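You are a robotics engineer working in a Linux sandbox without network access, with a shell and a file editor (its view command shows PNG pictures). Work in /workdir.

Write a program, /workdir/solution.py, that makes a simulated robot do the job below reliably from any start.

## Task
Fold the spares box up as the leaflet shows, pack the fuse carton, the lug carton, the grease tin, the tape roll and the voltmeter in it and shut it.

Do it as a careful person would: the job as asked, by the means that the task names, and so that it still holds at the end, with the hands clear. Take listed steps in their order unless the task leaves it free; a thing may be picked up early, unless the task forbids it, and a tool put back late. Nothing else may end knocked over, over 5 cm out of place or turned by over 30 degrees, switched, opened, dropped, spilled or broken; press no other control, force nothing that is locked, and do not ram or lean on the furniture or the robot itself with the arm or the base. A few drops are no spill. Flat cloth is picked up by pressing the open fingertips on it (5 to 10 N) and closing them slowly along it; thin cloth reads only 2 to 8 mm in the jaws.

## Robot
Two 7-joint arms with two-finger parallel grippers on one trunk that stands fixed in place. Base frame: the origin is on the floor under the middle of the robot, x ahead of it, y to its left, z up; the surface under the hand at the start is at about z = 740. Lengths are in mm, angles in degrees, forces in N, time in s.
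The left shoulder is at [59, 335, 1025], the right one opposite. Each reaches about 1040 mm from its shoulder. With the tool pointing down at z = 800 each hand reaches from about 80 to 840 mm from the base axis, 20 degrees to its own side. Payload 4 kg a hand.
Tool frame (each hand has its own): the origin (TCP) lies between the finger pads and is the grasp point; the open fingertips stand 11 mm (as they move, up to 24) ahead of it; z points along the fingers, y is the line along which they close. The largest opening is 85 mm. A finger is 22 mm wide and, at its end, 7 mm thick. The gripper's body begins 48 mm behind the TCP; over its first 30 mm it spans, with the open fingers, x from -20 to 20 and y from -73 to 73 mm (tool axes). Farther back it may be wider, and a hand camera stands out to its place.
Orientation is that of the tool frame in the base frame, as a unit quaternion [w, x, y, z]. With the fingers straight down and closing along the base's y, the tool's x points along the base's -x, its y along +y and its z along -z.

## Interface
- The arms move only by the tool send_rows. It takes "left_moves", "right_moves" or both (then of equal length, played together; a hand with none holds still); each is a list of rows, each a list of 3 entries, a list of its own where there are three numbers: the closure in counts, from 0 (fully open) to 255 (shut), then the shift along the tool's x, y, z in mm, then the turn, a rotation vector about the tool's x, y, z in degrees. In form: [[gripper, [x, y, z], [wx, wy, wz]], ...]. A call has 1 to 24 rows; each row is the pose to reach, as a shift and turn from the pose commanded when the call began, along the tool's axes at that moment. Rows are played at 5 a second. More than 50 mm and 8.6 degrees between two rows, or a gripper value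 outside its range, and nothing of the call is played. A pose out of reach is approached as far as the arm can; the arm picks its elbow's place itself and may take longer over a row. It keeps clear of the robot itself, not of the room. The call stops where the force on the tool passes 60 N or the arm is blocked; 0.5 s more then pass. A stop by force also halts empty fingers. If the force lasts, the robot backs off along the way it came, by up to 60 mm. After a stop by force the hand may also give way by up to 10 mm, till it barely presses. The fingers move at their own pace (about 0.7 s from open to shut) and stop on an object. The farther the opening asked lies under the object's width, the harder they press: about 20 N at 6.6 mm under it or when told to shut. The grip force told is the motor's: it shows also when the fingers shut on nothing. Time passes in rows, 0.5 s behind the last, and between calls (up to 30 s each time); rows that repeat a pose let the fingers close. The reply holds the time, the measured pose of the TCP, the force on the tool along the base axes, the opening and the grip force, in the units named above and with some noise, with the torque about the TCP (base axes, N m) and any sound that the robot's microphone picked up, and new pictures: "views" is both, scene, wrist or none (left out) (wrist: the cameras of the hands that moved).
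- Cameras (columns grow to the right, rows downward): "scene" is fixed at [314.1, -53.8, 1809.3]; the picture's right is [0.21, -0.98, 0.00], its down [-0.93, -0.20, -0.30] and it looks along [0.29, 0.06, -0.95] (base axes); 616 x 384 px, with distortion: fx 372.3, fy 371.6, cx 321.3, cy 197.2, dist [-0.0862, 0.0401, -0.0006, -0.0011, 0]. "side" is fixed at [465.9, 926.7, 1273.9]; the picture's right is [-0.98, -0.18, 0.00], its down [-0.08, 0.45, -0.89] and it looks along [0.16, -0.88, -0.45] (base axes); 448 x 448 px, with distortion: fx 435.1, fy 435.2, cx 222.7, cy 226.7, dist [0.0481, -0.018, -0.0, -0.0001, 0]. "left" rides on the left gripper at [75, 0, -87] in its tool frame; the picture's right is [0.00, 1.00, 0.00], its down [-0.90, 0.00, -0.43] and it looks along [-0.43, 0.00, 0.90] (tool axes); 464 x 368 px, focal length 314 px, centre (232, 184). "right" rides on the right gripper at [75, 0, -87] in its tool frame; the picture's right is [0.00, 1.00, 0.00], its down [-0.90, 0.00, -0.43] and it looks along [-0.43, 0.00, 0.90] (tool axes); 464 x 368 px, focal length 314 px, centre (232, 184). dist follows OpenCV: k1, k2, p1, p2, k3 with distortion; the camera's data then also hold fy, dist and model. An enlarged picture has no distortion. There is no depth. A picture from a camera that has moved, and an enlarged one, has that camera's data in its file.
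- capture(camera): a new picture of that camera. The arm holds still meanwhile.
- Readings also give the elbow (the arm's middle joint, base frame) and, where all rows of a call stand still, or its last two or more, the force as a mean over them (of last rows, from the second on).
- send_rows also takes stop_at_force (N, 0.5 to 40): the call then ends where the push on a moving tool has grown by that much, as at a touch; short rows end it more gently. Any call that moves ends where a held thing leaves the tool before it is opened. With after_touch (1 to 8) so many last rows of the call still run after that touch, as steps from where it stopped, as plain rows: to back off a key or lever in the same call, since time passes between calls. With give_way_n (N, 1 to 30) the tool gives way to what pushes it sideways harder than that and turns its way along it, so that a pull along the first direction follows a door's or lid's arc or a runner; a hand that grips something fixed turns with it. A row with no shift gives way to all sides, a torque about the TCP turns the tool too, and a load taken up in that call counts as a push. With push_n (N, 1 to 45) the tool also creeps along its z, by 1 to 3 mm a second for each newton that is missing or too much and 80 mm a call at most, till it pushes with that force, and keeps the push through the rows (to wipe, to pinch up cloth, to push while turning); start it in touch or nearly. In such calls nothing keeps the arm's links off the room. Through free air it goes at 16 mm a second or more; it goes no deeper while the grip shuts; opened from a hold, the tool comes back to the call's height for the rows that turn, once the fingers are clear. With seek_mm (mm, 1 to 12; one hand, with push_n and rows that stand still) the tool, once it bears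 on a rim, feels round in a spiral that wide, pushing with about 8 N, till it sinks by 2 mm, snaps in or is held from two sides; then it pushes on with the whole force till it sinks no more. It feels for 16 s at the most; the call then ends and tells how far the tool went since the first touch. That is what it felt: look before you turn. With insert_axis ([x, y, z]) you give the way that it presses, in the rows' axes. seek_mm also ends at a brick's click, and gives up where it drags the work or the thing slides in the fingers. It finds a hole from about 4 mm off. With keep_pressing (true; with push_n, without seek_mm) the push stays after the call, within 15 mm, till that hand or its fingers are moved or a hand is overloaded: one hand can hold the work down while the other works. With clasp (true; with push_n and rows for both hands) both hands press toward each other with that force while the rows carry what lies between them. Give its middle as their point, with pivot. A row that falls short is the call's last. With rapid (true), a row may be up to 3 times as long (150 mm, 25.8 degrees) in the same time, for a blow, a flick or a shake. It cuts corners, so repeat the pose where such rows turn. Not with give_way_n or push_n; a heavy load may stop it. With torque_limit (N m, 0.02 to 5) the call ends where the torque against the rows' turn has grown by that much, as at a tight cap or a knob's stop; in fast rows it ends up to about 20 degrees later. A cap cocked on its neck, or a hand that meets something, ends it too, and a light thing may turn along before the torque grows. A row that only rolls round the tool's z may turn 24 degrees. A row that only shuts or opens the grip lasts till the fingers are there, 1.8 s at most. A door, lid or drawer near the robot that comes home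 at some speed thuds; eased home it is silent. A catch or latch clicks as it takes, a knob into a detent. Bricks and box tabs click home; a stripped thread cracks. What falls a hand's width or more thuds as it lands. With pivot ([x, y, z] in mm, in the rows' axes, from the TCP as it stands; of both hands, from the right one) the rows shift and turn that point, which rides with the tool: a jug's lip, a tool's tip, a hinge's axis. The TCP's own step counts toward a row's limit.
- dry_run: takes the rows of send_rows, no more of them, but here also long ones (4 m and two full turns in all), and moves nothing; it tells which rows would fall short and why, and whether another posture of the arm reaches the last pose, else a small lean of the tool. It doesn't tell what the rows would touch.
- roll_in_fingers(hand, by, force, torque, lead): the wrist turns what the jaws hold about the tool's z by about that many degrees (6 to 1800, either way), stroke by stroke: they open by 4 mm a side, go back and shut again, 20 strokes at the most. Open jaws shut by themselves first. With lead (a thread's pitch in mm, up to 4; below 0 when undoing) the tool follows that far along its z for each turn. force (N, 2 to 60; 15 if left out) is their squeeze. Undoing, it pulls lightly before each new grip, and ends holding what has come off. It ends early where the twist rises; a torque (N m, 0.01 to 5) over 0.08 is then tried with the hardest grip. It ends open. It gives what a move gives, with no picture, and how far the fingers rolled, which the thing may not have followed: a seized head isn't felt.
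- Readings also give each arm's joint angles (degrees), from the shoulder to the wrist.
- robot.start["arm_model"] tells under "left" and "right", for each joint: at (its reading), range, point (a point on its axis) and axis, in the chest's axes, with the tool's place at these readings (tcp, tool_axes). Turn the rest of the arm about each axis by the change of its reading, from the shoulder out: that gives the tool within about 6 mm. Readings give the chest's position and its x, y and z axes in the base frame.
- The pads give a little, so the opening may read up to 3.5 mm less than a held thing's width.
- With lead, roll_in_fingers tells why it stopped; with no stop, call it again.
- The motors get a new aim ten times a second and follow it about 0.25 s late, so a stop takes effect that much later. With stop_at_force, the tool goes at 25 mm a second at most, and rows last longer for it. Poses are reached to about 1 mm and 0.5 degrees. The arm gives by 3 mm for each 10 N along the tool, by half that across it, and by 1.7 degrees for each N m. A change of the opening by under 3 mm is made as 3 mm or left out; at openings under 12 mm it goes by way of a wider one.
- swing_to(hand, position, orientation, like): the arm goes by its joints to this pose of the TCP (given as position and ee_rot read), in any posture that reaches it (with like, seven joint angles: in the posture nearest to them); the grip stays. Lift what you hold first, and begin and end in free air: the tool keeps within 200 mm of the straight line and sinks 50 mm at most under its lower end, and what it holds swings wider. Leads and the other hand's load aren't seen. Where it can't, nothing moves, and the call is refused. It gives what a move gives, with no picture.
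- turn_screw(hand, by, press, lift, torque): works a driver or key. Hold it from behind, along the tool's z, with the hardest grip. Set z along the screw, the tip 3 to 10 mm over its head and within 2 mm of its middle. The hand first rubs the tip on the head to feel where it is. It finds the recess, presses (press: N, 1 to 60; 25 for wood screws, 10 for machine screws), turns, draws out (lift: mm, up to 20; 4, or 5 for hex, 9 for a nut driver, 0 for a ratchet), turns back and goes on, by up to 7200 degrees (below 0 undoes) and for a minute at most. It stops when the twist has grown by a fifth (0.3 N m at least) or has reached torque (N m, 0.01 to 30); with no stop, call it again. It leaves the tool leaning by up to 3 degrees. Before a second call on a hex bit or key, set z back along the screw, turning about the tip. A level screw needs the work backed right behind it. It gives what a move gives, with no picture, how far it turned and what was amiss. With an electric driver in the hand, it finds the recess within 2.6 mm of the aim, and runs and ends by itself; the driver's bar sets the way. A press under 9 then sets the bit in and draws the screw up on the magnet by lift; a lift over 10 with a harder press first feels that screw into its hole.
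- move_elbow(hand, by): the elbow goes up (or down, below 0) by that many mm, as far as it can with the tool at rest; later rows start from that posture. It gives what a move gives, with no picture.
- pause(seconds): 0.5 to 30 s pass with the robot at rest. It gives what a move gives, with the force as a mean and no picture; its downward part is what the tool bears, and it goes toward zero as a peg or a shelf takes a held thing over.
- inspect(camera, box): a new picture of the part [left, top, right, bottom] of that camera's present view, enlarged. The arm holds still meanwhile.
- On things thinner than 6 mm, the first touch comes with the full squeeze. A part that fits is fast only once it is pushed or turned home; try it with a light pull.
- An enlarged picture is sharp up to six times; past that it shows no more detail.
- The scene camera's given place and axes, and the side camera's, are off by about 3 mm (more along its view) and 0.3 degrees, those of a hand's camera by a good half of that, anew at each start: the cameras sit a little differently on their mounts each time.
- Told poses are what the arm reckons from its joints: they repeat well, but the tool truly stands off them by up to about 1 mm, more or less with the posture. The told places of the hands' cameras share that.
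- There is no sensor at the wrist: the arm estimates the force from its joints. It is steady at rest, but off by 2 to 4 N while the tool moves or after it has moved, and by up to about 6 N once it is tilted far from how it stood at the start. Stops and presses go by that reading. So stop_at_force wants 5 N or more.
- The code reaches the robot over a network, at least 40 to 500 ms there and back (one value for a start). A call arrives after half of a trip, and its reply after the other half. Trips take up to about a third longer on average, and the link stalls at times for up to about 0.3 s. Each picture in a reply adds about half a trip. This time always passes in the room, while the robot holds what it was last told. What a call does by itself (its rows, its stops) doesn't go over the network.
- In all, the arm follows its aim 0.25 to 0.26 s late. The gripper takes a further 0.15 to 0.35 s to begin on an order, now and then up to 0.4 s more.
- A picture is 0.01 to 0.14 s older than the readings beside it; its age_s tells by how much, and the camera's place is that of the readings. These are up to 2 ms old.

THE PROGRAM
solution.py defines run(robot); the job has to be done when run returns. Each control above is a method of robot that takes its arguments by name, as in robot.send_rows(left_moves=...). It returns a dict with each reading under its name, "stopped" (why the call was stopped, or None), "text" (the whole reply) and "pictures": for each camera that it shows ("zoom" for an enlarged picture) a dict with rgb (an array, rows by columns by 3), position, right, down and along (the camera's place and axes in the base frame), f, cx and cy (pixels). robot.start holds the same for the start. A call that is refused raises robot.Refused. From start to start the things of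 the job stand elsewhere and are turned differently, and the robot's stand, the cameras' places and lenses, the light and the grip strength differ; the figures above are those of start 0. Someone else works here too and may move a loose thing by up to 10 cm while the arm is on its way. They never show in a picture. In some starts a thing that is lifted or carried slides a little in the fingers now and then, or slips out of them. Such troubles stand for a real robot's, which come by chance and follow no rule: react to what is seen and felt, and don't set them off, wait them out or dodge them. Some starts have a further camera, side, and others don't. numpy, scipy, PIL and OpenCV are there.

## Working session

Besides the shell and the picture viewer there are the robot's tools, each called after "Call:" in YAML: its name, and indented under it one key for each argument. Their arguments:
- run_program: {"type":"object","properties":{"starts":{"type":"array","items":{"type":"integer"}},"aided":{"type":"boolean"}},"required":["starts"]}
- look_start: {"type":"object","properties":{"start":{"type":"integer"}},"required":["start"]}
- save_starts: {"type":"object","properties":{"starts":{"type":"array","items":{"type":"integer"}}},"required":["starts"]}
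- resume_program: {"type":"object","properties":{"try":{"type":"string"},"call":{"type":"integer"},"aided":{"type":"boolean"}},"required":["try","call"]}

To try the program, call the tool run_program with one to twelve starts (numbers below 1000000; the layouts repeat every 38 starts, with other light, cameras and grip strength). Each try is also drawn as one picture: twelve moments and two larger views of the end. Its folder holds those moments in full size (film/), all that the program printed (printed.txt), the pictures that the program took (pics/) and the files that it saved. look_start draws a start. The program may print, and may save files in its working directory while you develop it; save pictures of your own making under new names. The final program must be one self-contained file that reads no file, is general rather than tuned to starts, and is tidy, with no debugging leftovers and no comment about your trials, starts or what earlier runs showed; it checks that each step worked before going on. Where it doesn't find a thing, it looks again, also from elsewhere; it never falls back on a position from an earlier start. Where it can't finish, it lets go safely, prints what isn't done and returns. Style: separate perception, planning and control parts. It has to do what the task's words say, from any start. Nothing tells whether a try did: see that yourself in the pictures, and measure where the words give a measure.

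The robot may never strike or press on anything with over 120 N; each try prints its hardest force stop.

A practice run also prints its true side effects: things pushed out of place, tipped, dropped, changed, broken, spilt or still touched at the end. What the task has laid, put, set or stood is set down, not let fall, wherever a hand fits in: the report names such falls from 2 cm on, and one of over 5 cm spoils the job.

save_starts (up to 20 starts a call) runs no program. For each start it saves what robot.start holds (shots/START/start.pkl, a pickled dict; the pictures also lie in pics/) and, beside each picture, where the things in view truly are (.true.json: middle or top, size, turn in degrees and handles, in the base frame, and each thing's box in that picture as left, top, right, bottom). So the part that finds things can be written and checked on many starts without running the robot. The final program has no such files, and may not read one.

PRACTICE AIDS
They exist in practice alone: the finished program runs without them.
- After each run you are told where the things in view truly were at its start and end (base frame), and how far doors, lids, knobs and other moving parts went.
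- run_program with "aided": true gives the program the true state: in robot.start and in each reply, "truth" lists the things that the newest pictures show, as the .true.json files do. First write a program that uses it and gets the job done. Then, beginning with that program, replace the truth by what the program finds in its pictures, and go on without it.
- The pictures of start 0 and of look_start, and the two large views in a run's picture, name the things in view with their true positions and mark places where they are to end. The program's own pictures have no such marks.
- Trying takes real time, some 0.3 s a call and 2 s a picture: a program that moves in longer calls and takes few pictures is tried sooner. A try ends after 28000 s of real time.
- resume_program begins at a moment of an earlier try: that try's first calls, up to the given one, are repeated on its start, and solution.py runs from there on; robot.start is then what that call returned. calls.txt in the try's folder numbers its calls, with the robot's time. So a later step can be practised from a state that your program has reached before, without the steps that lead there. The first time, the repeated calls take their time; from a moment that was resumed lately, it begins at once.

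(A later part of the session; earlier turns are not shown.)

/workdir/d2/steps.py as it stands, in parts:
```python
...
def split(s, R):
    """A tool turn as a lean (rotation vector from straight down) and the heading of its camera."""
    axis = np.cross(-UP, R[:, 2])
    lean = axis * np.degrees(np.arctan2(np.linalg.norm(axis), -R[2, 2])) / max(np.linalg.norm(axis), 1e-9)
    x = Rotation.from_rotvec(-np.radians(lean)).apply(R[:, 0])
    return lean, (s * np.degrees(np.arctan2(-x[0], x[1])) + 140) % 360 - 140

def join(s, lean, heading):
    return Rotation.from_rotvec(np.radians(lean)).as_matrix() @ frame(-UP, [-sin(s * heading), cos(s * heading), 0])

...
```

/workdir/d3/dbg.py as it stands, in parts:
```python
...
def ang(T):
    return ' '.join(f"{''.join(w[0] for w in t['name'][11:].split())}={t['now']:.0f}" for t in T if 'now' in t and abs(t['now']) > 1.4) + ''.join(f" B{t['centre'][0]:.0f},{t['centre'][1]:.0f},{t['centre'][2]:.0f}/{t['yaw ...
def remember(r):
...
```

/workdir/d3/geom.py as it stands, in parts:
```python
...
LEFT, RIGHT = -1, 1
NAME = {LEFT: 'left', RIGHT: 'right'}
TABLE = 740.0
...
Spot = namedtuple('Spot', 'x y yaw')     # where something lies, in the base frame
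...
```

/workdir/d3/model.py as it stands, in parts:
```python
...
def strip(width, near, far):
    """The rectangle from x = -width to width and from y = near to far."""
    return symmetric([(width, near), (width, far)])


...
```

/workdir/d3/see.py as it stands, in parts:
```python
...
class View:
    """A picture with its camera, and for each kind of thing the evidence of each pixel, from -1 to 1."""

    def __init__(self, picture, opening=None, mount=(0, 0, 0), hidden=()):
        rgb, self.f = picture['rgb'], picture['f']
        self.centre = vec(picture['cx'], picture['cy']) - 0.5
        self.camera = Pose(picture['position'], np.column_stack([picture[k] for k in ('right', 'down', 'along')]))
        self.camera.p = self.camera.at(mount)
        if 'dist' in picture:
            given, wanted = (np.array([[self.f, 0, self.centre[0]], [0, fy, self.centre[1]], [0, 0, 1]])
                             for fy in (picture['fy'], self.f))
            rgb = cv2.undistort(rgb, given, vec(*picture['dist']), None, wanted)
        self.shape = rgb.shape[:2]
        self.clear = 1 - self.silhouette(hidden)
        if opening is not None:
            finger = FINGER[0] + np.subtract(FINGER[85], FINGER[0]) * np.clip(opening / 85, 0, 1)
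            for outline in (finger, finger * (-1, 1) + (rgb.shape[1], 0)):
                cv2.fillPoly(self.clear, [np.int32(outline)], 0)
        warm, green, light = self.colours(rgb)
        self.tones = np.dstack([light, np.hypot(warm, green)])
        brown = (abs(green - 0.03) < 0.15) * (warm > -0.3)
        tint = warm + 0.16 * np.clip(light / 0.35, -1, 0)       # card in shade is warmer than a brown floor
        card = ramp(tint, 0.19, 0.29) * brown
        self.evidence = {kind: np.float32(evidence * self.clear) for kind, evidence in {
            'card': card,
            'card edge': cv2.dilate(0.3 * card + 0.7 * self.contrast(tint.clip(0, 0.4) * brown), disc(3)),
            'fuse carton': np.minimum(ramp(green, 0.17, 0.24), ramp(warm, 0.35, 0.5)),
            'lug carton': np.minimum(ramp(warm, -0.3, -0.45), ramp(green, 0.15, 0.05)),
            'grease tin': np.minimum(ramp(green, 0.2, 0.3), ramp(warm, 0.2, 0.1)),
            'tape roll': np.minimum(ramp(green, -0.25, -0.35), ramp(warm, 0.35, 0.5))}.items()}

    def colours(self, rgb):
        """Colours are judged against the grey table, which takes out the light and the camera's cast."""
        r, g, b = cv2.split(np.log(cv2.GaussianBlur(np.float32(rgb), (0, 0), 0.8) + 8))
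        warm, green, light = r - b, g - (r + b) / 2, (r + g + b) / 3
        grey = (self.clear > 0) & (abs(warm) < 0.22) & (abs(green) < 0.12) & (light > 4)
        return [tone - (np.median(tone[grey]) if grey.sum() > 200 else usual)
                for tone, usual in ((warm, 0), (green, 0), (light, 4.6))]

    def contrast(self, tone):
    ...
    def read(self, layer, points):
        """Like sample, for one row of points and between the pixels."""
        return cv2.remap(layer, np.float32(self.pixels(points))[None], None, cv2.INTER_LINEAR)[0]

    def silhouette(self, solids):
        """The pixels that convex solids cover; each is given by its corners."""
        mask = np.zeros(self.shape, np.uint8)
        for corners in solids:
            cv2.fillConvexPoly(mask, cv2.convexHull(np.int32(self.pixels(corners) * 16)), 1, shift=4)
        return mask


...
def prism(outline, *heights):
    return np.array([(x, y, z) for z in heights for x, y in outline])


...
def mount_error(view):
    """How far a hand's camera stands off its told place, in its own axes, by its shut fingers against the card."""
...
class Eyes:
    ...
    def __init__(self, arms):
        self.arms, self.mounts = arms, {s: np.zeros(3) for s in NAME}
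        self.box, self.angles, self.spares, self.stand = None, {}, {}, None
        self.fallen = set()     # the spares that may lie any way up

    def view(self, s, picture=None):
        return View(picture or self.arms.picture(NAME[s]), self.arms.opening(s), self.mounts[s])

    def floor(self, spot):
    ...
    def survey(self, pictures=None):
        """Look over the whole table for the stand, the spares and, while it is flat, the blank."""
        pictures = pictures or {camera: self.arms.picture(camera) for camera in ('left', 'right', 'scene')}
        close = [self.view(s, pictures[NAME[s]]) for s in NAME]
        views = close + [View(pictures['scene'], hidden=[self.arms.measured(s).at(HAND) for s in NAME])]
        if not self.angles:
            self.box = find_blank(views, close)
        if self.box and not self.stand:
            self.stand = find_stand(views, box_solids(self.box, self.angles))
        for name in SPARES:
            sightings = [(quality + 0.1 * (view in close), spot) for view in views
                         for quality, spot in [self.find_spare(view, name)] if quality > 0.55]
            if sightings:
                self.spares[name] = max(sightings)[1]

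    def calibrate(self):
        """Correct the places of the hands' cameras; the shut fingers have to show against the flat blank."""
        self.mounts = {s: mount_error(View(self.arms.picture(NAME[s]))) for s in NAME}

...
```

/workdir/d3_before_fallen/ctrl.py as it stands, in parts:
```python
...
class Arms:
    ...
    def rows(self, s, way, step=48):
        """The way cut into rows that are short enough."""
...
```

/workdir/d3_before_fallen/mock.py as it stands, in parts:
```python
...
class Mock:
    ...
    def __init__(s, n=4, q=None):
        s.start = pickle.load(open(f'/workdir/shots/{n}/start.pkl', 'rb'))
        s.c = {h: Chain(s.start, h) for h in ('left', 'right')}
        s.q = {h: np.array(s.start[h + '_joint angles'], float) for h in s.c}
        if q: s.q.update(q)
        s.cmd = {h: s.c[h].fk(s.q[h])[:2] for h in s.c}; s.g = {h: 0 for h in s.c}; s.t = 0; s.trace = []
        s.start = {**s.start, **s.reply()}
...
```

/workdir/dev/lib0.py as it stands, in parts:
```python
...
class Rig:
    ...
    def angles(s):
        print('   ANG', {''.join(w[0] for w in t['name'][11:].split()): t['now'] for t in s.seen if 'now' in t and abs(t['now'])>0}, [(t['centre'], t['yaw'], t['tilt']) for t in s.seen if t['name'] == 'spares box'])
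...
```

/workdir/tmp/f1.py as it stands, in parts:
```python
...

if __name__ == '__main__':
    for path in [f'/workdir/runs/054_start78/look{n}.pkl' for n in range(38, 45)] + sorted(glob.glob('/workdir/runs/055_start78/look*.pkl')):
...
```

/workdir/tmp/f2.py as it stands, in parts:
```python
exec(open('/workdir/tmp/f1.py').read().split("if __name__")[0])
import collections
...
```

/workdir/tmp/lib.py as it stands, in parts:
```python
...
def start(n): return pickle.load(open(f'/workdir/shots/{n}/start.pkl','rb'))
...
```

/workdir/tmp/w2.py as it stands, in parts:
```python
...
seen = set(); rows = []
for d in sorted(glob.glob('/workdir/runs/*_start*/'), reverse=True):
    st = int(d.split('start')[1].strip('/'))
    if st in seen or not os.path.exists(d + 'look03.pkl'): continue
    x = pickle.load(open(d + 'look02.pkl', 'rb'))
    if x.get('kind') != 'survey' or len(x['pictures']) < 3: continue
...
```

```bash
cd /workdir; cat > tmp/w3.py <<'E'
import sys, pickle, glob, os
src = ''.join(open('/workdir/d3/' + a + '.py').read() for a in 'geom model see poses plan'.split())
exec(src)
def raw(p):
    r, g, b = cv2.split(np.log(cv2.GaussianBlur(np.float32(p['rgb']), (0, 0), 0.8) + 8))
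    return r - b, g - (r + b) / 2, (r + g + b) / 3
for run in sys.argv[1:]:
    print(run)
    for f in sorted(glob.glob(f'/workdir/runs/{run}/look*.pkl')):
        d = pickle.load(open(f, 'rb')); out = []
        for k in ('left', 'right'):
            p = d['pictures'].get(k)
            if p is None: out.append(' ' * 44); continue
            s = LEFT if k == 'left' else RIGHT
            v = View(p, d['hands'][s][2]); w, g, l = raw(p)
            grey = (v.clear > 0) & (abs(w) < 0.22) & (abs(g) < 0.12) & (l > 4)
            m = (v.clear > 0) & (abs(w) < 0.35) & (abs(g) < 0.12) & (l > 4)
            out.append(f'{grey.sum() // 1000:4d}k ' + ' '.join(f'{np.median(t[grey]):5.2f}' for t in (w, g, l)) + ' p ' + ' '.join(f'{x:5.2f}' for x in np.percentile(w[m], [10, 50, 90])))
        print(f[-6:-4], f"{d['kind'][:14]:14s}", ' | '.join(out))
E
python tmp/w3.py 062_start93 2>&1 | grep -v Warn
```

```text
062_start93
01 survey                                                      |                                             
02 survey          127k -0.19 -0.00  4.95 p -0.21 -0.19  0.11 |   75k  0.09 -0.03  4.73 p  0.06  0.09  0.16
03 look_at_spare   114k -0.20 -0.01  4.84 p -0.22 -0.20  0.19 |                                             
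04 look_at_spare    90k -0.20 -0.01  4.82 p -0.23 -0.21 -0.16 |                                             
05 look_at_spare   118k -0.20 -0.01  4.82 p -0.22 -0.20 -0.18 |                                             
06 look_at_spare   128k -0.19 -0.01  4.82 p -0.21 -0.19 -0.17 |                                             
07 survey          125k -0.19 -0.00  4.90 p -0.21 -0.19  0.11 |   75k  0.09 -0.03  4.70 p  0.06  0.09  0.16
08 survey          119k -0.19 -0.00  4.93 p -0.21 -0.19  0.19 |   78k  0.08 -0.03  4.84 p  0.06  0.09  0.14
09 calibrate        84k  0.15  0.03  4.90 p -0.17  0.19  0.27 |   36k  0.07 -0.03  4.77 p  0.04  0.08  0.19
10 look_at_box      84k  0.15  0.03  4.94 p -0.17  0.19  0.27 |   36k  0.07 -0.03  4.72 p  0.04  0.08  0.19
11 look_at_box      97k -0.16 -0.00  4.94 p -0.18  0.04  0.26 |   61k  0.07 -0.03  4.94 p  0.04  0.07  0.20
12 look_at_box      84k  0.15  0.03  4.99 p -0.17  0.19  0.27 |   34k  0.07 -0.03  4.69 p  0.04  0.08  0.20
13 look_at_box      97k -0.15 -0.00  5.00 p -0.18  0.04  0.26 |   60k  0.07 -0.03  4.96 p  0.04  0.07  0.20
14 look_at_box      85k  0.16  0.04  5.00 p -0.17  0.19  0.27 |   33k  0.08 -0.03  4.67 p  0.04  0.08  0.20
15 look_at_box      96k -0.15 -0.00  4.89 p -0.18  0.05  0.27 |   59k  0.07 -0.03  4.94 p  0.04  0.07  0.20
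16 look_at_box      70k -0.15 -0.00  4.97 p -0.17  0.21  0.27 |   41k  0.08 -0.03  4.72 p  0.04  0.08  0.19
17 look_at_box      67k -0.15 -0.00  4.88 p -0.17  0.21  0.28 |   43k  0.08 -0.03  4.76 p  0.04  0.08  0.17
18 look_at_box      67k -0.16 -0.00  4.95 p -0.18  0.21  0.28 |   43k  0.07 -0.03  4.75 p  0.05  0.08  0.15
19 look_at_box      65k -0.17 -0.01  4.89 p -0.18  0.22  0.28 |   57k  0.07 -0.03  4.81 p  0.05  0.07  0.11
20 look_at_box      56k -0.16 -0.01  4.66 p -0.18  0.24  0.30 |   48k  0.09 -0.03  4.59 p  0.05  0.09  0.13
21 look_at_box      61k -0.16 -0.01  4.61 p -0.18  0.23  0.29 |   50k  0.09 -0.03  4.54 p  0.05  0.09  0.13
22 look_at_box      61k -0.16 -0.01  4.58 p -0.18  0.23  0.29 |   53k  0.09 -0.03  4.56 p  0.05  0.09  0.12
23 look_at_spare   127k -0.20 -0.01  5.00 p -0.21 -0.20 -0.18 |                                             
24 look_at_spare   105k -0.20 -0.01  4.91 p -0.23 -0.20 -0.18 |                                             
25 look_at_spare    51k -0.16 -0.01  5.00 p -0.17  0.23  0.26 |                                             
26 look_at_spare    62k -0.17 -0.01  4.93 p -0.18  0.22  0.28 |                                             
27 look_at_spare   128k -0.20 -0.01  4.73 p -0.21 -0.20 -0.17 |                                             
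28 look_at_spare   112k -0.20 -0.01  4.75 p -0.23 -0.20 -0.18 |                                             
29 look_at_spare    43k -0.20 -0.01  4.99 p -0.21  0.23  0.27 |                                             
30 look_at_spare    63k -0.19 -0.00  4.99 p -0.21  0.21  0.28 |                                             
31 look_at_spare   108k -0.20 -0.01  4.96 p -0.22 -0.20 -0.14 |                                             
32 look_at_spare    96k -0.20 -0.01  4.93 p -0.23 -0.21 -0.15 |                                             
33 look_at_spare    55k -0.20 -0.01  4.80 p -0.21  0.22  0.26 |                                             
34 look_at_spare    58k -0.20 -0.01  4.87 p -0.21  0.22  0.26 |                                             
35 look_at_spare                                               |  133k  0.10 -0.03  4.78 p  0.07  0.10  0.13
36 look_at_spare                                               |  126k  0.10 -0.04  4.65 p  0.05  0.10  0.13
37 look_at_spare                                               |   18k  0.05 -0.03  4.72 p -0.05  0.05  0.14
38 look_at_spare                                               |   29k  0.07 -0.03  4.72 p  0.02  0.07  0.13
39 look_at_spare                                               |  136k  0.09 -0.03  4.78 p  0.07  0.09  0.11
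40 look_at_spare                                               |  131k  0.08 -0.03  4.71 p  0.05  0.08  0.12
41 look_at_spare                                               |   57k  0.08 -0.03  4.80 p  0.07  0.08  0.13
42 look_at_spare                                               |   56k  0.08 -0.03  4.74 p  0.07  0.08  0.11
43 look_at_box      62k -0.17 -0.01  4.83 p -0.19 -0.03  0.28 |   57k  0.07 -0.03  4.89 p  0.04  0.07  0.12
44 look_into_box    62k -0.17 -0.01  4.84 p -0.19 -0.03  0.28 |   57k  0.07 -0.03  4.89 p  0.04  0.07  0.12
45 look_at_box      84k -0.16 -0.00  4.75 p -0.20 -0.15  0.33 |   64k  0.06 -0.03  4.79 p  0.04  0.06  0.11
46 look_at_box     107k -0.17 -0.01  4.73 p -0.19 -0.17  0.27 |  105k  0.07 -0.03  4.83 p  0.04  0.07  0.10
```

```bash
cd /workdir; grep -h "look_at_box" runs/062_start93/log.txt | cut -c1-160; echo; for f in runs/0{46,52,54,62}_start*/log.txt; do echo -n "$(basename $(dirname $f)):"; grep -h "look_at_box" $f | grep -o " q[0-9]*" | tr -d ' q' | sort -n | head -2 | tr '\n' ','; echo -n "  "; done; echo; cat tmp/t4.py | head -60
```

```text
look10 #40 64s/100 look_at_box B(496,-80,270)e(-2,0,0) False q21 ls=-99/-0 rs=-99/-0 clicks=0 [0.7]
look11 #43 67s/106 look_at_box B(496,-80,270)e(-2,0,0) True q59 ls=-0/-0 rs=-4/-0 clicks=0 [0.2]
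look12 #50 87s/149 look_at_box B(496,-80,270)e(-2,-0,0) False q23 ls=-0/14 rs=-4/1 clicks=0 [0.7]
look13 #53 90s/154 look_at_box B(496,-80,270)e(-2,-0,0) True q63 ls=13/14 rs=-6/1 clicks=0 [0.2]
look14 #59 105s/182 look_at_box B(496,-80,270)e(-2,-0,0) False q21 ls=13/17 rs=-6/15 clicks=0 [0.7]
look15 #62 108s/187 look_at_box B(496,-79,270)e(-2,0,0) True q63 ls=17/17 rs=6/15 clicks=0 [0.2]
look16 #73 142s/247 look_at_box B(497,-79,270)e(-1,0,0) True q55 ls=85/84 rs=90/84 lfe=-13/-12 lbe=-12/-12 rfe=-16/-12 rbe=-14/-13 clicks=0 [0.5]
look17 #84 174s/309 look_at_box B(497,-79,270)e(-2,0,0) True q55 ls=80/78 lfe=88/88 lbe=88/88 clicks=0 [0.2]
look18 #95 205s/373 look_at_box B(498,-79,270)e(-1,1,0) True q58 rs=82/81 rfe=89/86 rbe=90/88 clicks=0 [0.3]
look19 #112 253s/477 look_at_box B(497,-79,270)e(-2,1,-0) True q67 fw=90/89 wt=82/89 iw=97/90 ls=91/90 rs=95/89 clicks=2 [0.4]
look20 #126 284s/539 look_at_box B(496,-79,270)e(-1,1,0) True q70 lf=62/59 bw=20/20 clicks=2 [0.3]
look21 #134 303s/575 look_at_box B(497,-87,269)e(-0,1,-0) True q71 llw=86/87 bw=15/16 clicks=2 [0.4]
look22 #142 321s/611 look_at_box B(497,-82,271)e(-1,0,-0) True q69 rlw=89/85 bw=15/16 clicks=2 [0.4]
look43 #225 436s/816 look_at_box B(496,-83,271)e(-2,-0,-0) True q66 clicks=2 [0.2]
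look45 #235 455s/865 look_at_box B(499,-83,271)e(1,0,0) True q13 bw=92/16 l=57/57 lf=57/59 clicks=2 [1.3]
look46 #245 481s/937 look_at_box B(494,-83,270)e(-2,-0,-1) True q74 bw=88/89 l=93/93 lf=85/87 clicks=2 [1.8]

046_start52:68,74,  046_start53:9,61,  046_start54:9,64,  046_start55:8,64,  046_start56:9,68,  046_start58:6,66,  046_start59:6,66,  046_start60:8,64,  046_start63:15,65,  046_start64:12,59,  046_start65:13,60,  046_start66:9,66,  052_start101:7,73,  052_start102:14,71,  052_start42:13,66,  052_start67:13,63,  052_start68:9,73,  052_start69:10,66,  052_start70:7,52,  052_start72:15,58,  052_start73:13,70,  052_start74:7,72,  052_start75:15,68,  052_start90:7,62,  054_start76:13,76,  054_start77:12,67,  054_start78:66,67,  054_start79:7,62,  054_start81:8,69,  054_start83:12,67,  054_start84:13,58,  054_start85:7,74,  062_start82:7,73,  062_start86:7,66,  062_start87:14,66,  062_start88:11,71,  062_start89:9,71,  062_start91:7,69,  062_start92:12,73,  062_start93:13,21,  062_start94:24,24,  062_start95:7,64,  062_start96:12,61,  062_start97:15,66,  
import sys,json,glob,time,os; sys.path.insert(0,'/workdir/d3')
from mock import *
src=open('/workdir/solution.py').read(); os.makedirs('/tmp/m',exist_ok=True); os.chdir('/tmp/m')
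m=Mock(4); P=pickle.load(open('/workdir/shots/4/start.pkl','rb'))['pictures']; m.start['pictures']=P
looks=[pickle.load(open(f,'rb')) for f in sorted(glob.glob('/workdir/runs/031_start4/look*.pkl'))]
def capture(camera):
    near=[d for d in looks if camera in d['pictures']]
    s={'left':-1,'right':1}.get(camera,1); p=np.array(m.reply()[{-1:'left',1:'right'}[s]+'_position'])
    d=min(near,key=lambda d:np.linalg.norm(d['hands'][s][0]-p)//30+(d['call']<=capture.at)*0.5+d['call']/1000); 
    if camera=='scene' or d['kind']=='spare' or (camera=='right' and d['kind']=='box'): capture.at=d['call']
    return dict(pictures={camera:d['pictures'][camera]},truth=list(d['truth'].values()),text='',stopped=None)
capture.at=0; m.capture=capture
exec(src); run(m)
```

```bash
cd /workdir; cat > tmp/w4.py <<'E'
import sys, pickle, glob, os
src = ''.join(open('/workdir/d3/' + a + '.py').read() for a in 'geom model see poses plan'.split())
exec(src)
def raw(p):
    r, g, b = cv2.split(np.log(cv2.GaussianBlur(np.float32(p['rgb']), (0, 0), 0.8) + 8))
    return r - b, g - (r + b) / 2, (r + g + b) / 3
seen = set(); rows = []
for d in sorted(glob.glob('/workdir/runs/*_start*/'), reverse=True):
    st = int(d.split('start')[1].strip('/'))
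    if st in seen or not os.path.exists(d + 'look03.pkl'): continue
    x = pickle.load(open(d + 'look02.pkl', 'rb'))
    if x.get('kind') != 'survey' or len(x['pictures']) < 3 or 'hands' not in x: continue
    seen.add(st); rows.append((st, x['pictures'], {LEFT: 85, RIGHT: 85}))
for n in range(38):
    rows.append((1000 + n, pickle.load(open(f'/workdir/shots/{n}/start.pkl', 'rb'))['pictures'], {LEFT: 85, RIGHT: 85}))
res = {}
for st, P, op in sorted(rows, key=lambda a: a[0]):
    for k in ('left', 'right', 'scene'):
        p = P[k]; v = View(p, None if k == 'scene' else 85); w, g, l = raw(p)
        top = v.silhouette([prism([(300, -450), (300, 450), (750, 450), (750, -450)], TABLE)]) > 0
        plain = (v.clear > 0) & (abs(g) < 0.12) & (l > 3.8)
        c = np.percentile(w[plain & top], 25); true = [np.median(t[plain & top & (abs(w - c) < 0.1)]) for t in (w, g, l)]
        c = np.percentile(w[plain], 20); new = [np.median(t[plain & (abs(w - c) < 0.15)]) for t in (w, g, l)]
        grey = (v.clear > 0) & (abs(w) < 0.22) & (abs(g) < 0.12) & (l > 4); old = [np.median(t[grey]) for t in (w, g, l)]
        res.setdefault(('scene' if k == 'scene' else 'hand', st >= 1000), []).append((st, *true, *np.subtract(new, true), *np.subtract(old, true)))
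np.set_printoptions(precision=2, suppress=True, linewidth=200)
for k, a in res.items():
    a = np.array(a); print(k, len(a), 'true w g l | new-true | old-true')
    print(np.percentile(a[:, 1:], [0, 5, 50, 95, 100], axis=0))
    print('worst new', a[np.argsort(-abs(a[:, 4]))[:4], :][:, [0, 1, 4, 7]].tolist())
E
python tmp/w4.py 2>&1 | cut -c1-300
```

```text
('hand', False) 130 true w g l | new-true | old-true
[[-0.27 -0.07  4.42 -0.01 -0.   -0.18 -0.   -0.   -0.25]
 [-0.13 -0.05  4.55 -0.   -0.   -0.08 -0.   -0.   -0.1 ]
 [-0.   -0.03  4.85  0.    0.   -0.02  0.01  0.   -0.02]
 [ 0.09 -0.01  5.04  0.02  0.    0.02  0.03  0.    0.03]
 [ 0.16  0.01  5.2   0.05  0.    0.06  0.44  0.03  0.06]]
worst new [[79.0, -0.00739598274230957, 0.04900097846984863, 0.09120917320251465], [78.0, -0.043993234634399414, 0.03238224983215332, 0.036390066146850586], [56.0, -0.006092071533203125, 0.03030252456665039, 0.034277915954589844], [59.0, -0.06616497039794922, 0.023505210876464844, 0.0334191322326660
('scene', False) 65 true w g l | new-true | old-true
[[-0.21 -0.06  4.52 -0.03 -0.   -0.33 -0.03 -0.   -0.32]
 [-0.09 -0.05  4.54 -0.01  0.   -0.17 -0.01  0.   -0.24]
 [ 0.01 -0.03  4.84  0.05  0.   -0.    0.06  0.   -0.02]
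 [ 0.13 -0.01  5.06  0.08  0.01  0.27  0.11  0.01  0.18]
 [ 0.21  0.    5.14  0.1   0.01  0.71  0.14  0.01  0.32]]
worst new [[0.0, -0.07418584823608398, 0.09769153594970703, 0.11218047142028809], [84.0, 0.08472919464111328, 0.09354853630065918, 0.0637049674987793], [38.0, 0.035936832427978516, 0.09206557273864746, 0.09570598602294922], [78.0, -0.058799028396606445, 0.08538556098937988, 0.09856629371643066]]
('hand', True) 76 true w g l | new-true | old-true
[[-0.15 -0.07  4.49 -0.3  -0.06 -0.43 -0.3  -0.06 -0.43]
 [-0.09 -0.05  4.55  0.   -0.   -0.07  0.   -0.   -0.08]
 [-0.01 -0.03  4.83  0.    0.   -0.02  0.01  0.   -0.01]
 [ 0.12 -0.01  5.11  0.02  0.    0.04  0.02  0.    0.03]
 [ 0.35  0.02  5.23  0.02  0.    0.05  0.02  0.    0.05]]
worst new [[1033.0, 0.3527355194091797, -0.2962000370025635, -0.2961554527282715], [1036.0, 0.09404897689819336, 0.02361011505126953, 0.021790504455566406], [1020.0, 0.03811073303222656, 0.017763137817382812, 0.018415451049804688], [1026.0, 0.08066344261169434, 0.017132997512817383, 0.01694369316101
('scene', True) 38 true w g l | new-true | old-true
[[-0.09 -0.05  4.55 -0.08 -0.   -0.24 -0.   -0.   -0.28]
 [-0.07 -0.05  4.63  0.   -0.   -0.21  0.02 -0.   -0.22]
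 [ 0.02 -0.03  4.89  0.05  0.   -0.02  0.06  0.   -0.04]
 [ 0.06 -0.    5.07  0.11  0.01  0.19  0.12  0.01  0.18]
 [ 0.09  0.01  5.25  0.13  0.01  0.3   0.12  0.01  0.19]]
worst new [[1026.0, 0.05751657485961914, 0.1297168731689453, 0.10641288757324219], [1035.0, -0.0268094539642334, 0.11240601539611816, 0.12321352958679199], [1025.0, -0.088165283203125, 0.1101999282836914, 0.11410307884216309], [1032.0, 0.03701019287109375, 0.10589289665222168, 0.10135126113891602]]
```

```bash
cd /workdir; cp -r d3 d3_before_cast; python - <<'E'
p='d3/see.py'; s=open(p).read()
def rep(a,b):
    global s
    assert s.count(a)==1,a
    s=s.replace(a,b)
rep("def __init__(self, picture, opening=None, mount=(0, 0, 0), hidden=()):", "def __init__(self, picture, opening=None, mount=(0, 0, 0), hidden=(), cast=None):")
rep("        warm, green, light = self.colours(rgb)\n", "        self.cast, (warm, green, light) = self.colours(rgb, cast)\n")
rep('''    def colours(self, rgb):
        """Colours are judged against the grey table, which takes out the light and the camera's cast."""
''','''    def colours(self, rgb, cast):
        """The camera's cast, and the picture's tones against the grey table, which takes out the cast and the light.

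        Unless the cast is given, the picture has to show much of the table: it is the coolest of the large things.
        """
''')
rep('''        grey = (self.clear > 0) & (abs(warm) < 0.22) & (abs(green) < 0.12) & (light > 4)
        return [tone - (np.median(tone[grey]) if grey.sum() > 200 else usual)
                for tone, usual in ((warm, 0), (green, 0), (light, 4.6))]
''','''        plain = (self.clear > 0) & (abs(green) < 0.12) & (light > 4)
        if cast is None:
            cast = np.percentile(warm[plain], 20) + 0.02 if plain.any() else 0
        grey = plain & (abs(warm - cast) < 0.15)
        return cast, [tone - (np.median(tone[grey]) if grey.sum() > 200 else usual)
                      for tone, usual in ((warm, cast), (green, 0), (light, 4.6))]
''')
rep('''        self.arms, self.mounts = arms, {s: np.zeros(3) for s in NAME}
''','''        self.arms, self.mounts, self.casts = arms, {s: np.zeros(3) for s in NAME}, dict.fromkeys(NAME)
''')
rep('''    def view(self, s, picture=None):
        return View(picture or self.arms.picture(NAME[s]), self.arms.opening(s), self.mounts[s])
''','''    def view(self, s):
        return View(self.arms.picture(NAME[s]), self.arms.opening(s), self.mounts[s], cast=self.casts[s])
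''')
rep('''        close = [self.view(s, pictures[NAME[s]]) for s in NAME]
''','''        close = [View(pictures[NAME[s]], self.arms.opening(s), self.mounts[s]) for s in NAME]
        self.casts = {s: view.cast for s, view in zip(NAME, close)}
''')
rep("mount_error(View(self.arms.picture(NAME[s]))) for s in NAME}", "mount_error(View(self.arms.picture(NAME[s]), cast=self.casts[s])) for s in NAME}")
open(p,'w').write(s)
E
awk 'length>120' d3/see.py
cat > tmp/reg.py <<'E'
"""Replays the saved looks of runs through two versions of the perception."""
import sys, pickle, glob, os
import numpy as np
def load(d):
    g = {'__name__': 'x'}; exec(''.join(open(f'/workdir/{d}/{a}.py').read() for a in 'geom model see poses plan'.split()), g); return g
class Fake:
    def __init__(self, g): self.g = g
    def picture(self, c): return self.d['pictures'][c]
    def opening(self, s): return self.d['hands'][s][2]
    def measured(self, s): return self.g['Pose'](*self.d['hands'][s][:2])
def replay(g, run, only=None):
    A = Fake(g); e = g['Eyes'](A); Spot = g['Spot']; out = {}; Q = []
    fb = g.setdefault('_fb', g['fit_box']); fs = g.setdefault('_fs', g['Eyes'].find_spare)
    def fit(*a): r = fb(*a); Q.append(r[2]); return r
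    def sp(*a): r = fs(*a); Q.append(r[0]); return r
    g['fit_box'] = fit; g['Eyes'].find_spare = sp
    for f in sorted(glob.glob(f'/workdir/runs/{run}/look*.pkl'))[1:]:
        A.d = d = pickle.load(open(f, 'rb')); n = int(f[-6:-4]); T = d['truth']; Q.clear()
        if only and n not in only and d['kind'] not in ('survey', 'calibrate'): continue
        p = d['prior']; e.box = p['box'] and Spot(*p['box']); e.angles = dict(p['angles']); e.spares = {k: Spot(*v) for k, v in p['spares'].items()}
        if d['kind'] == 'survey': e.spares = {}
        r = getattr(e, d['kind'])(*d['args'])
        def err(p, k):
            t = T.get(k)
            if not p: return '-'
            return f"({p.x - t['centre'][0]:.0f},{p.y - t['centre'][1]:.0f},{g['wrap'](p.yaw - t['yaw'], 180) * (k not in g['SPARES'] or not g['SPARES'][k].round):.0f})" if t else '(?)'
        k = d['kind']
        if k == 'survey': o = 'B' + err(e.box, 'spares box') + ' ' + ' '.join(k[0] + err(e.spares.get(k), k) for k in g['SPARES']) + f' S{e.stand and np.round(e.stand)}'
        elif k == 'look_at_box': o = f"{r} {err(e.box, 'spares box')} q{100 * max(Q):.0f} " + ' '.join(f"{e.angles.get(c, -99):.0f}/{T.get('spares box ' + c, {}).get('now', -99):.0f}" for c in d['args'][0])
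        elif k == 'look_at_spare': o = f"{d['args'][1][0]} {err(r, d['args'][1])} q{100 * Q[-1]:.0f}"
        elif k == 'look_into_box': o = f"{len(r)} " + ' '.join(f'{100 * q:.0f}' for q in Q)
        else: o = str({s: m.round(1).tolist() for s, m in e.mounts.items()})
        out[n] = (k, o)
    return out
if __name__ == '__main__':
    old, new = load(sys.argv[1]), load('d3')
    for run in sys.argv[2:]:
        a, b = replay(old, run), replay(new, run); print(run, len(a))
        for n in a:
            if a[n] != b[n]: print(f'  {n} {a[n][0][:13]:13s} {a[n][1]}  =>  {b[n][1]}')
E
(python tmp/reg.py d3_before_cast 062_start94 062_start91 > tmp/r1.txt 2>&1 &  python tmp/reg.py d3_before_cast 062_start93 062_start86 > tmp/r2.txt 2>&1; wait); cat tmp/r1.txt tmp/r2.txt | cut -c1-250
```

```text
062_start94 14
  2 survey        B- f(4,2,-1) l(5,-4,21) g(-1,-2,-0) t(3,-2,-0) v(2,0,0) SNone  =>  B(3,-2,-0) f(-1,-1,1) l(1,-1,1) g(-1,-2,-0) t(3,-2,-0) v(2,0,0) SNone
  3 survey        B(1,-2,-0) f(-0,-1,-1) l(5,2,-2) g(0,-1,-0) t(4,-0,-0) v(3,0,1) S[760. 224.  88.]  =>  B(0,-2,-0) f(-0,-1,1) l(0,-1,-0) g(-1,-1,-0) t(4,-0,-0) v(3,0,1) S[764. 220.  90.]
  8 survey        B- f(2,1,7) l(6,1,2) g(-1,-1,-0) t(3,-1,0) v(2,-0,-0) S[760. 224.  88.]  =>  B(3,-2,-0) f(-2,-1,1) l(0,-1,-2) g(0,-2,-0) t(3,-1,0) v(2,-0,-0) S[764. 220.  90.]
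  9 survey        B(1,-2,-0) f(-0,-1,-1) l(6,2,1) g(-1,-1,0) t(4,-1,-0) v(3,-1,-0) S[760. 224.  88.]  =>  B(0,-2,-0) f(-0,-1,-1) l(1,-1,-0) g(-1,-1,0) t(4,-1,-0) v(3,-1,-0) S[764. 220.  90.]
  10 survey        B- f(4,2,-1) l(9,-13,29) g(-1,-2,0) t(3,-1,0) v(2,-0,0) S[760. 224.  88.]  =>  B(3,-1,-0) f(-2,-1,0) l(0,-1,-0) g(-0,-1,0) t(3,-1,0) v(2,-0,0) S[764. 220.  90.]
  11 survey        B(4,-1,-0) f(-0,-1,-1) l(0,-1,-1) g(-1,-1,0) t(4,-1,-0) v(3,-1,0) S[760. 224.  88.]  =>  B(4,-1,-0) f(-0,-1,0) l(0,-1,0) g(-0,-1,0) t(4,-1,-0) v(3,-1,0) S[764. 220.  90.]
  12 calibrate     {-1: [0.0, 0.0, 0.0], 1: [-1.2, -0.9, 0.0]}  =>  {-1: [-0.5, 0.1, 0.0], 1: [-1.2, -0.9, 0.0]}
  13 look_at_box   False (4,-1,-0) q24 -99/-0 -99/-0  =>  True (1,-0,-0) q67 0/-0 -1/-0
  14 look_at_box   False (4,-1,-0) q26 -99/-0 -99/-0  =>  True (1,-1,-0) q73 0/-0 -1/-0
  15 look_at_box   False (4,-1,-0) q24 -99/-0 -99/-0  =>  True (1,-1,-0) q69 2/-0 -1/-0
062_start91 47
  2 survey        B(2,-1,0) f(2,-2,-0) l(3,-2,-1) g(3,-1,-0) t(-2,-4,-0) v(-2,-2,-0) S[820. 176.  99.]  =>  B(2,-2,0) f(2,-2,-0) l(3,-2,-1) g(3,-1,-0) t(-2,-4,-0) v(-2,-2,-0) S[820. 176.  99.]
  7 survey        B(2,-2,0) f(2,-1,2) l(3,-2,-1) g(3,-1,-0) t(-3,-3,-0) v(-2,-2,0) S[820. 176.  99.]  =>  B(2,-2,0) f(3,-1,1) l(3,-2,-1) g(3,-1,-0) t(-3,-3,-0) v(-2,-2,0) S[820. 176.  99.]
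  15 look_at_box   True (0,-1,0) q73 0/-0 -2/-0  =>  True (0,-0,0) q73 0/-0 0/-0
  16 look_at_box   True (1,-0,0) q75 18/17 -0/1  =>  True (1,-0,0) q76 17/17 0/1
  17 look_at_box   True (0,-0,0) q75 18/17 15/15  =>  True (0,-0,0) q76 18/17 15/15
  18 look_at_box   True (2,-1,0) q73 86/84 86/84 -14/-13 -14/-13 -13/-12 -12/-12  =>  True (2,-1,0) q74 86/84 86/84 -14/-13 -14/-13 -13/-12 -12/-12
  19 look_at_box   True (0,0,0) q76 80/79 86/88 89/87  =>  True (0,0,0) q77 80/79 86/88 89/87
  20 look_at_box   True (1,-1,0) q76 80/79 89/88 88/88  =>  True (1,-1,0) q77 80/79 88/88 88/88
  22 look_at_box   True (0,-1,0) q73 60/60 20/20  =>  True (0,-1,0) q73 60/60 21/20
  30 look_at_spare l (1,-1,-1) q76  =>  l (1,-1,-1) q74
  46 look_into_box 5 86 86 88 82 75 86 78 80 77 67  =>  5 86 86 87 82 75 86 78 80 77 67
  48 look_at_box   True (2,-0,-0) q70 90/88 93/94 85/86  =>  True (4,-0,0) q70 102/88 74/94 67/86
062_start93 45
  3 look_at_spare l (-0,2,-1) q77  =>  l (-0,2,-1) q76
  4 look_at_spare l (-0,2,-1) q53  =>  l (-0,2,-1) q52
  7 survey        B(-2,1,0) f(0,0,-1) l(-0,-0,1) g(1,1,-0) t(-2,0,0) v(-2,-0,-1) S[724.  80.  92.]  =>  B(-2,1,0) f(0,0,-1) l(0,-1,0) g(1,1,-0) t(-2,0,0) v(-2,-0,-1) S[724.  80.  92.]
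  9 calibrate     {-1: [1.1, 1.4, 0.0], 1: [0.5, 0.4, 0.0]}  =>  {-1: [0.9, 1.1, 0.0], 1: [0.5, 0.4, 0.0]}
  10 look_at_box   False (-2,0,0) q22 -99/-0 -99/-0  =>  True (-2,0,0) q61 1/-0 -4/-0
  11 look_at_box   True (-2,0,0) q60 -0/-0 -4/-0  =>  True (-2,0,0) q63 1/-0 -4/-0
  12 look_at_box   False (-2,-0,0) q23 -0/14 -4/1  =>  True (-2,-0,0) q65 14/14 -4/1
  13 look_at_box   True (-2,-0,0) q63 13/14 -6/1  =>  True (-2,0,0) q66 12/14 -4/1
  14 look_at_box   False (-2,-0,0) q22 13/17 -6/15  =>  True (-2,-0,0) q65 20/17 8/15
  15 look_at_box   True (-2,0,0) q64 17/17 6/15  =>  True (-2,0,0) q67 17/17 8/15
  16 look_at_box   True (-1,0,0) q55 85/84 90/84 -13/-12 -12/-12 -16/-12 -14/-13  =>  True (-1,-0,0) q59 85/84 85/84 -13/-12 -11/-12 -14/-12 -12/-13
  17 look_at_box   True (-2,0,0) q55 80/78 88/88 88/88  =>  True (-2,0,0) q59 80/78 88/88 88/88
  18 look_at_box   True (-1,1,0) q58 82/81 89/86 90/88  =>  True (-1,0,0) q61 84/81 89/86 89/88
  19 look_at_box   True (-2,1,-0) q67 90/89 82/89 97/90 91/90 95/89  =>  True (-2,1,-0) q68 91/89 82/89 97/90 91/90 94/89
  20 look_at_box   True (-1,1,0) q70 62/59 20/20  =>  True (-0,0,0) q72 61/59 20/20
  21 look_at_box   True (-0,1,-0) q71 86/87 15/16  =>  True (0,0,-0) q71 87/87 16/16
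  22 look_at_box   True (-1,0,-0) q70 89/85 15/16  =>  True (-1,0,-0) q70 90/85 16/16
  24 look_at_spare f (-2,-1,-0) q53  =>  f (-2,0,-1) q50
  25 look_at_spare f (-3,-0,0) q79  =>  f (-3,0,-0) q78
  27 look_at_spare l (-1,-1,0) q79  =>  l (-1,-1,0) q78
  28 look_at_spare l (-0,-1,0) q58  =>  l (0,-1,0) q57
  29 look_at_spare l (-4,0,-1) q75  =>  l (-3,1,-1) q74
  30 look_at_spare l (-1,0,-0) q77  =>  l (-1,0,-0) q76
  31 look_at_spare g (-1,-1,-0) q78  =>  g (-1,-0,-0) q78
  32 look_at_spare g (-1,-1,0) q73  =>  g (-1,-0,0) q72
  33 look_at_spare g (-1,-2,0) q85  =>  g (-1,-1,0) q85
  43 look_at_box   True (-2,-0,-0) q67   =>  True (-1,-0,-0) q66 
  44 look_into_box 5 85 89 80 79 71 87 73 81 77 67  =>  5 84 89 80 79 72 87 73 81 77 67
  45 look_at_box   True (1,0,0) q67 92/16 57/57 57/59  =>  True (0,0,0) q67 92/16 57/57 58/59
  46 look_at_box   True (-2,-0,-1) q74 88/89 93/93 85/87  =>  True (-1,-0,-1) q74 88/89 92/93 70/87
062_start86 37
  5 look_at_box   True (0,-0,0) q71 -4/-0 0/-0  =>  True (0,-0,0) q70 -4/-0 0/-0
  7 look_at_box   True (0,-1,0) q72 13/17 15/15  =>  True (0,-1,0) q73 12/17 14/15
  8 look_at_box   True (-0,-1,0) q67 86/84 85/83 -12/-12 -12/-12 -12/-12 -11/-12  =>  True (0,-1,0) q66 86/84 85/83 -12/-12 -12/-12 -13/-12 -11/-12
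  9 look_at_box   True (0,-0,0) q70 80/78 90/86 88/87  =>  True (0,-0,0) q69 80/78 90/86 88/87
  10 look_at_box   True (-0,-1,0) q69 79/77 88/87 87/87  =>  True (-0,-1,0) q68 79/77 88/87 87/87
  11 look_at_box   True (0,-1,0) q75 90/89 82/89 97/90 93/90 90/89  =>  True (0,-1,0) q74 90/89 82/89 97/90 93/90 90/89
  14 look_at_box   True (-1,-0,-0) q70 88/86 16/16  =>  True (-1,-0,-0) q69 88/86 16/16
  21 look_at_spare l (-4,-1,-0) q54  =>  l (-4,-1,-0) q53
  29 look_at_spare t (2,-1,-0) q76  =>  t (2,-1,-0) q77
  30 look_at_spare t (2,-1,0) q62  =>  t (2,-1,-0) q61
  35 look_at_box   True (-0,-1,0) q72   =>  True (-0,-1,0) q71 
  36 look_into_box 5 84 89 84 73 70 83 77 75 78 67  =>  5 84 89 84 77 69 83 77 75 78 67
```

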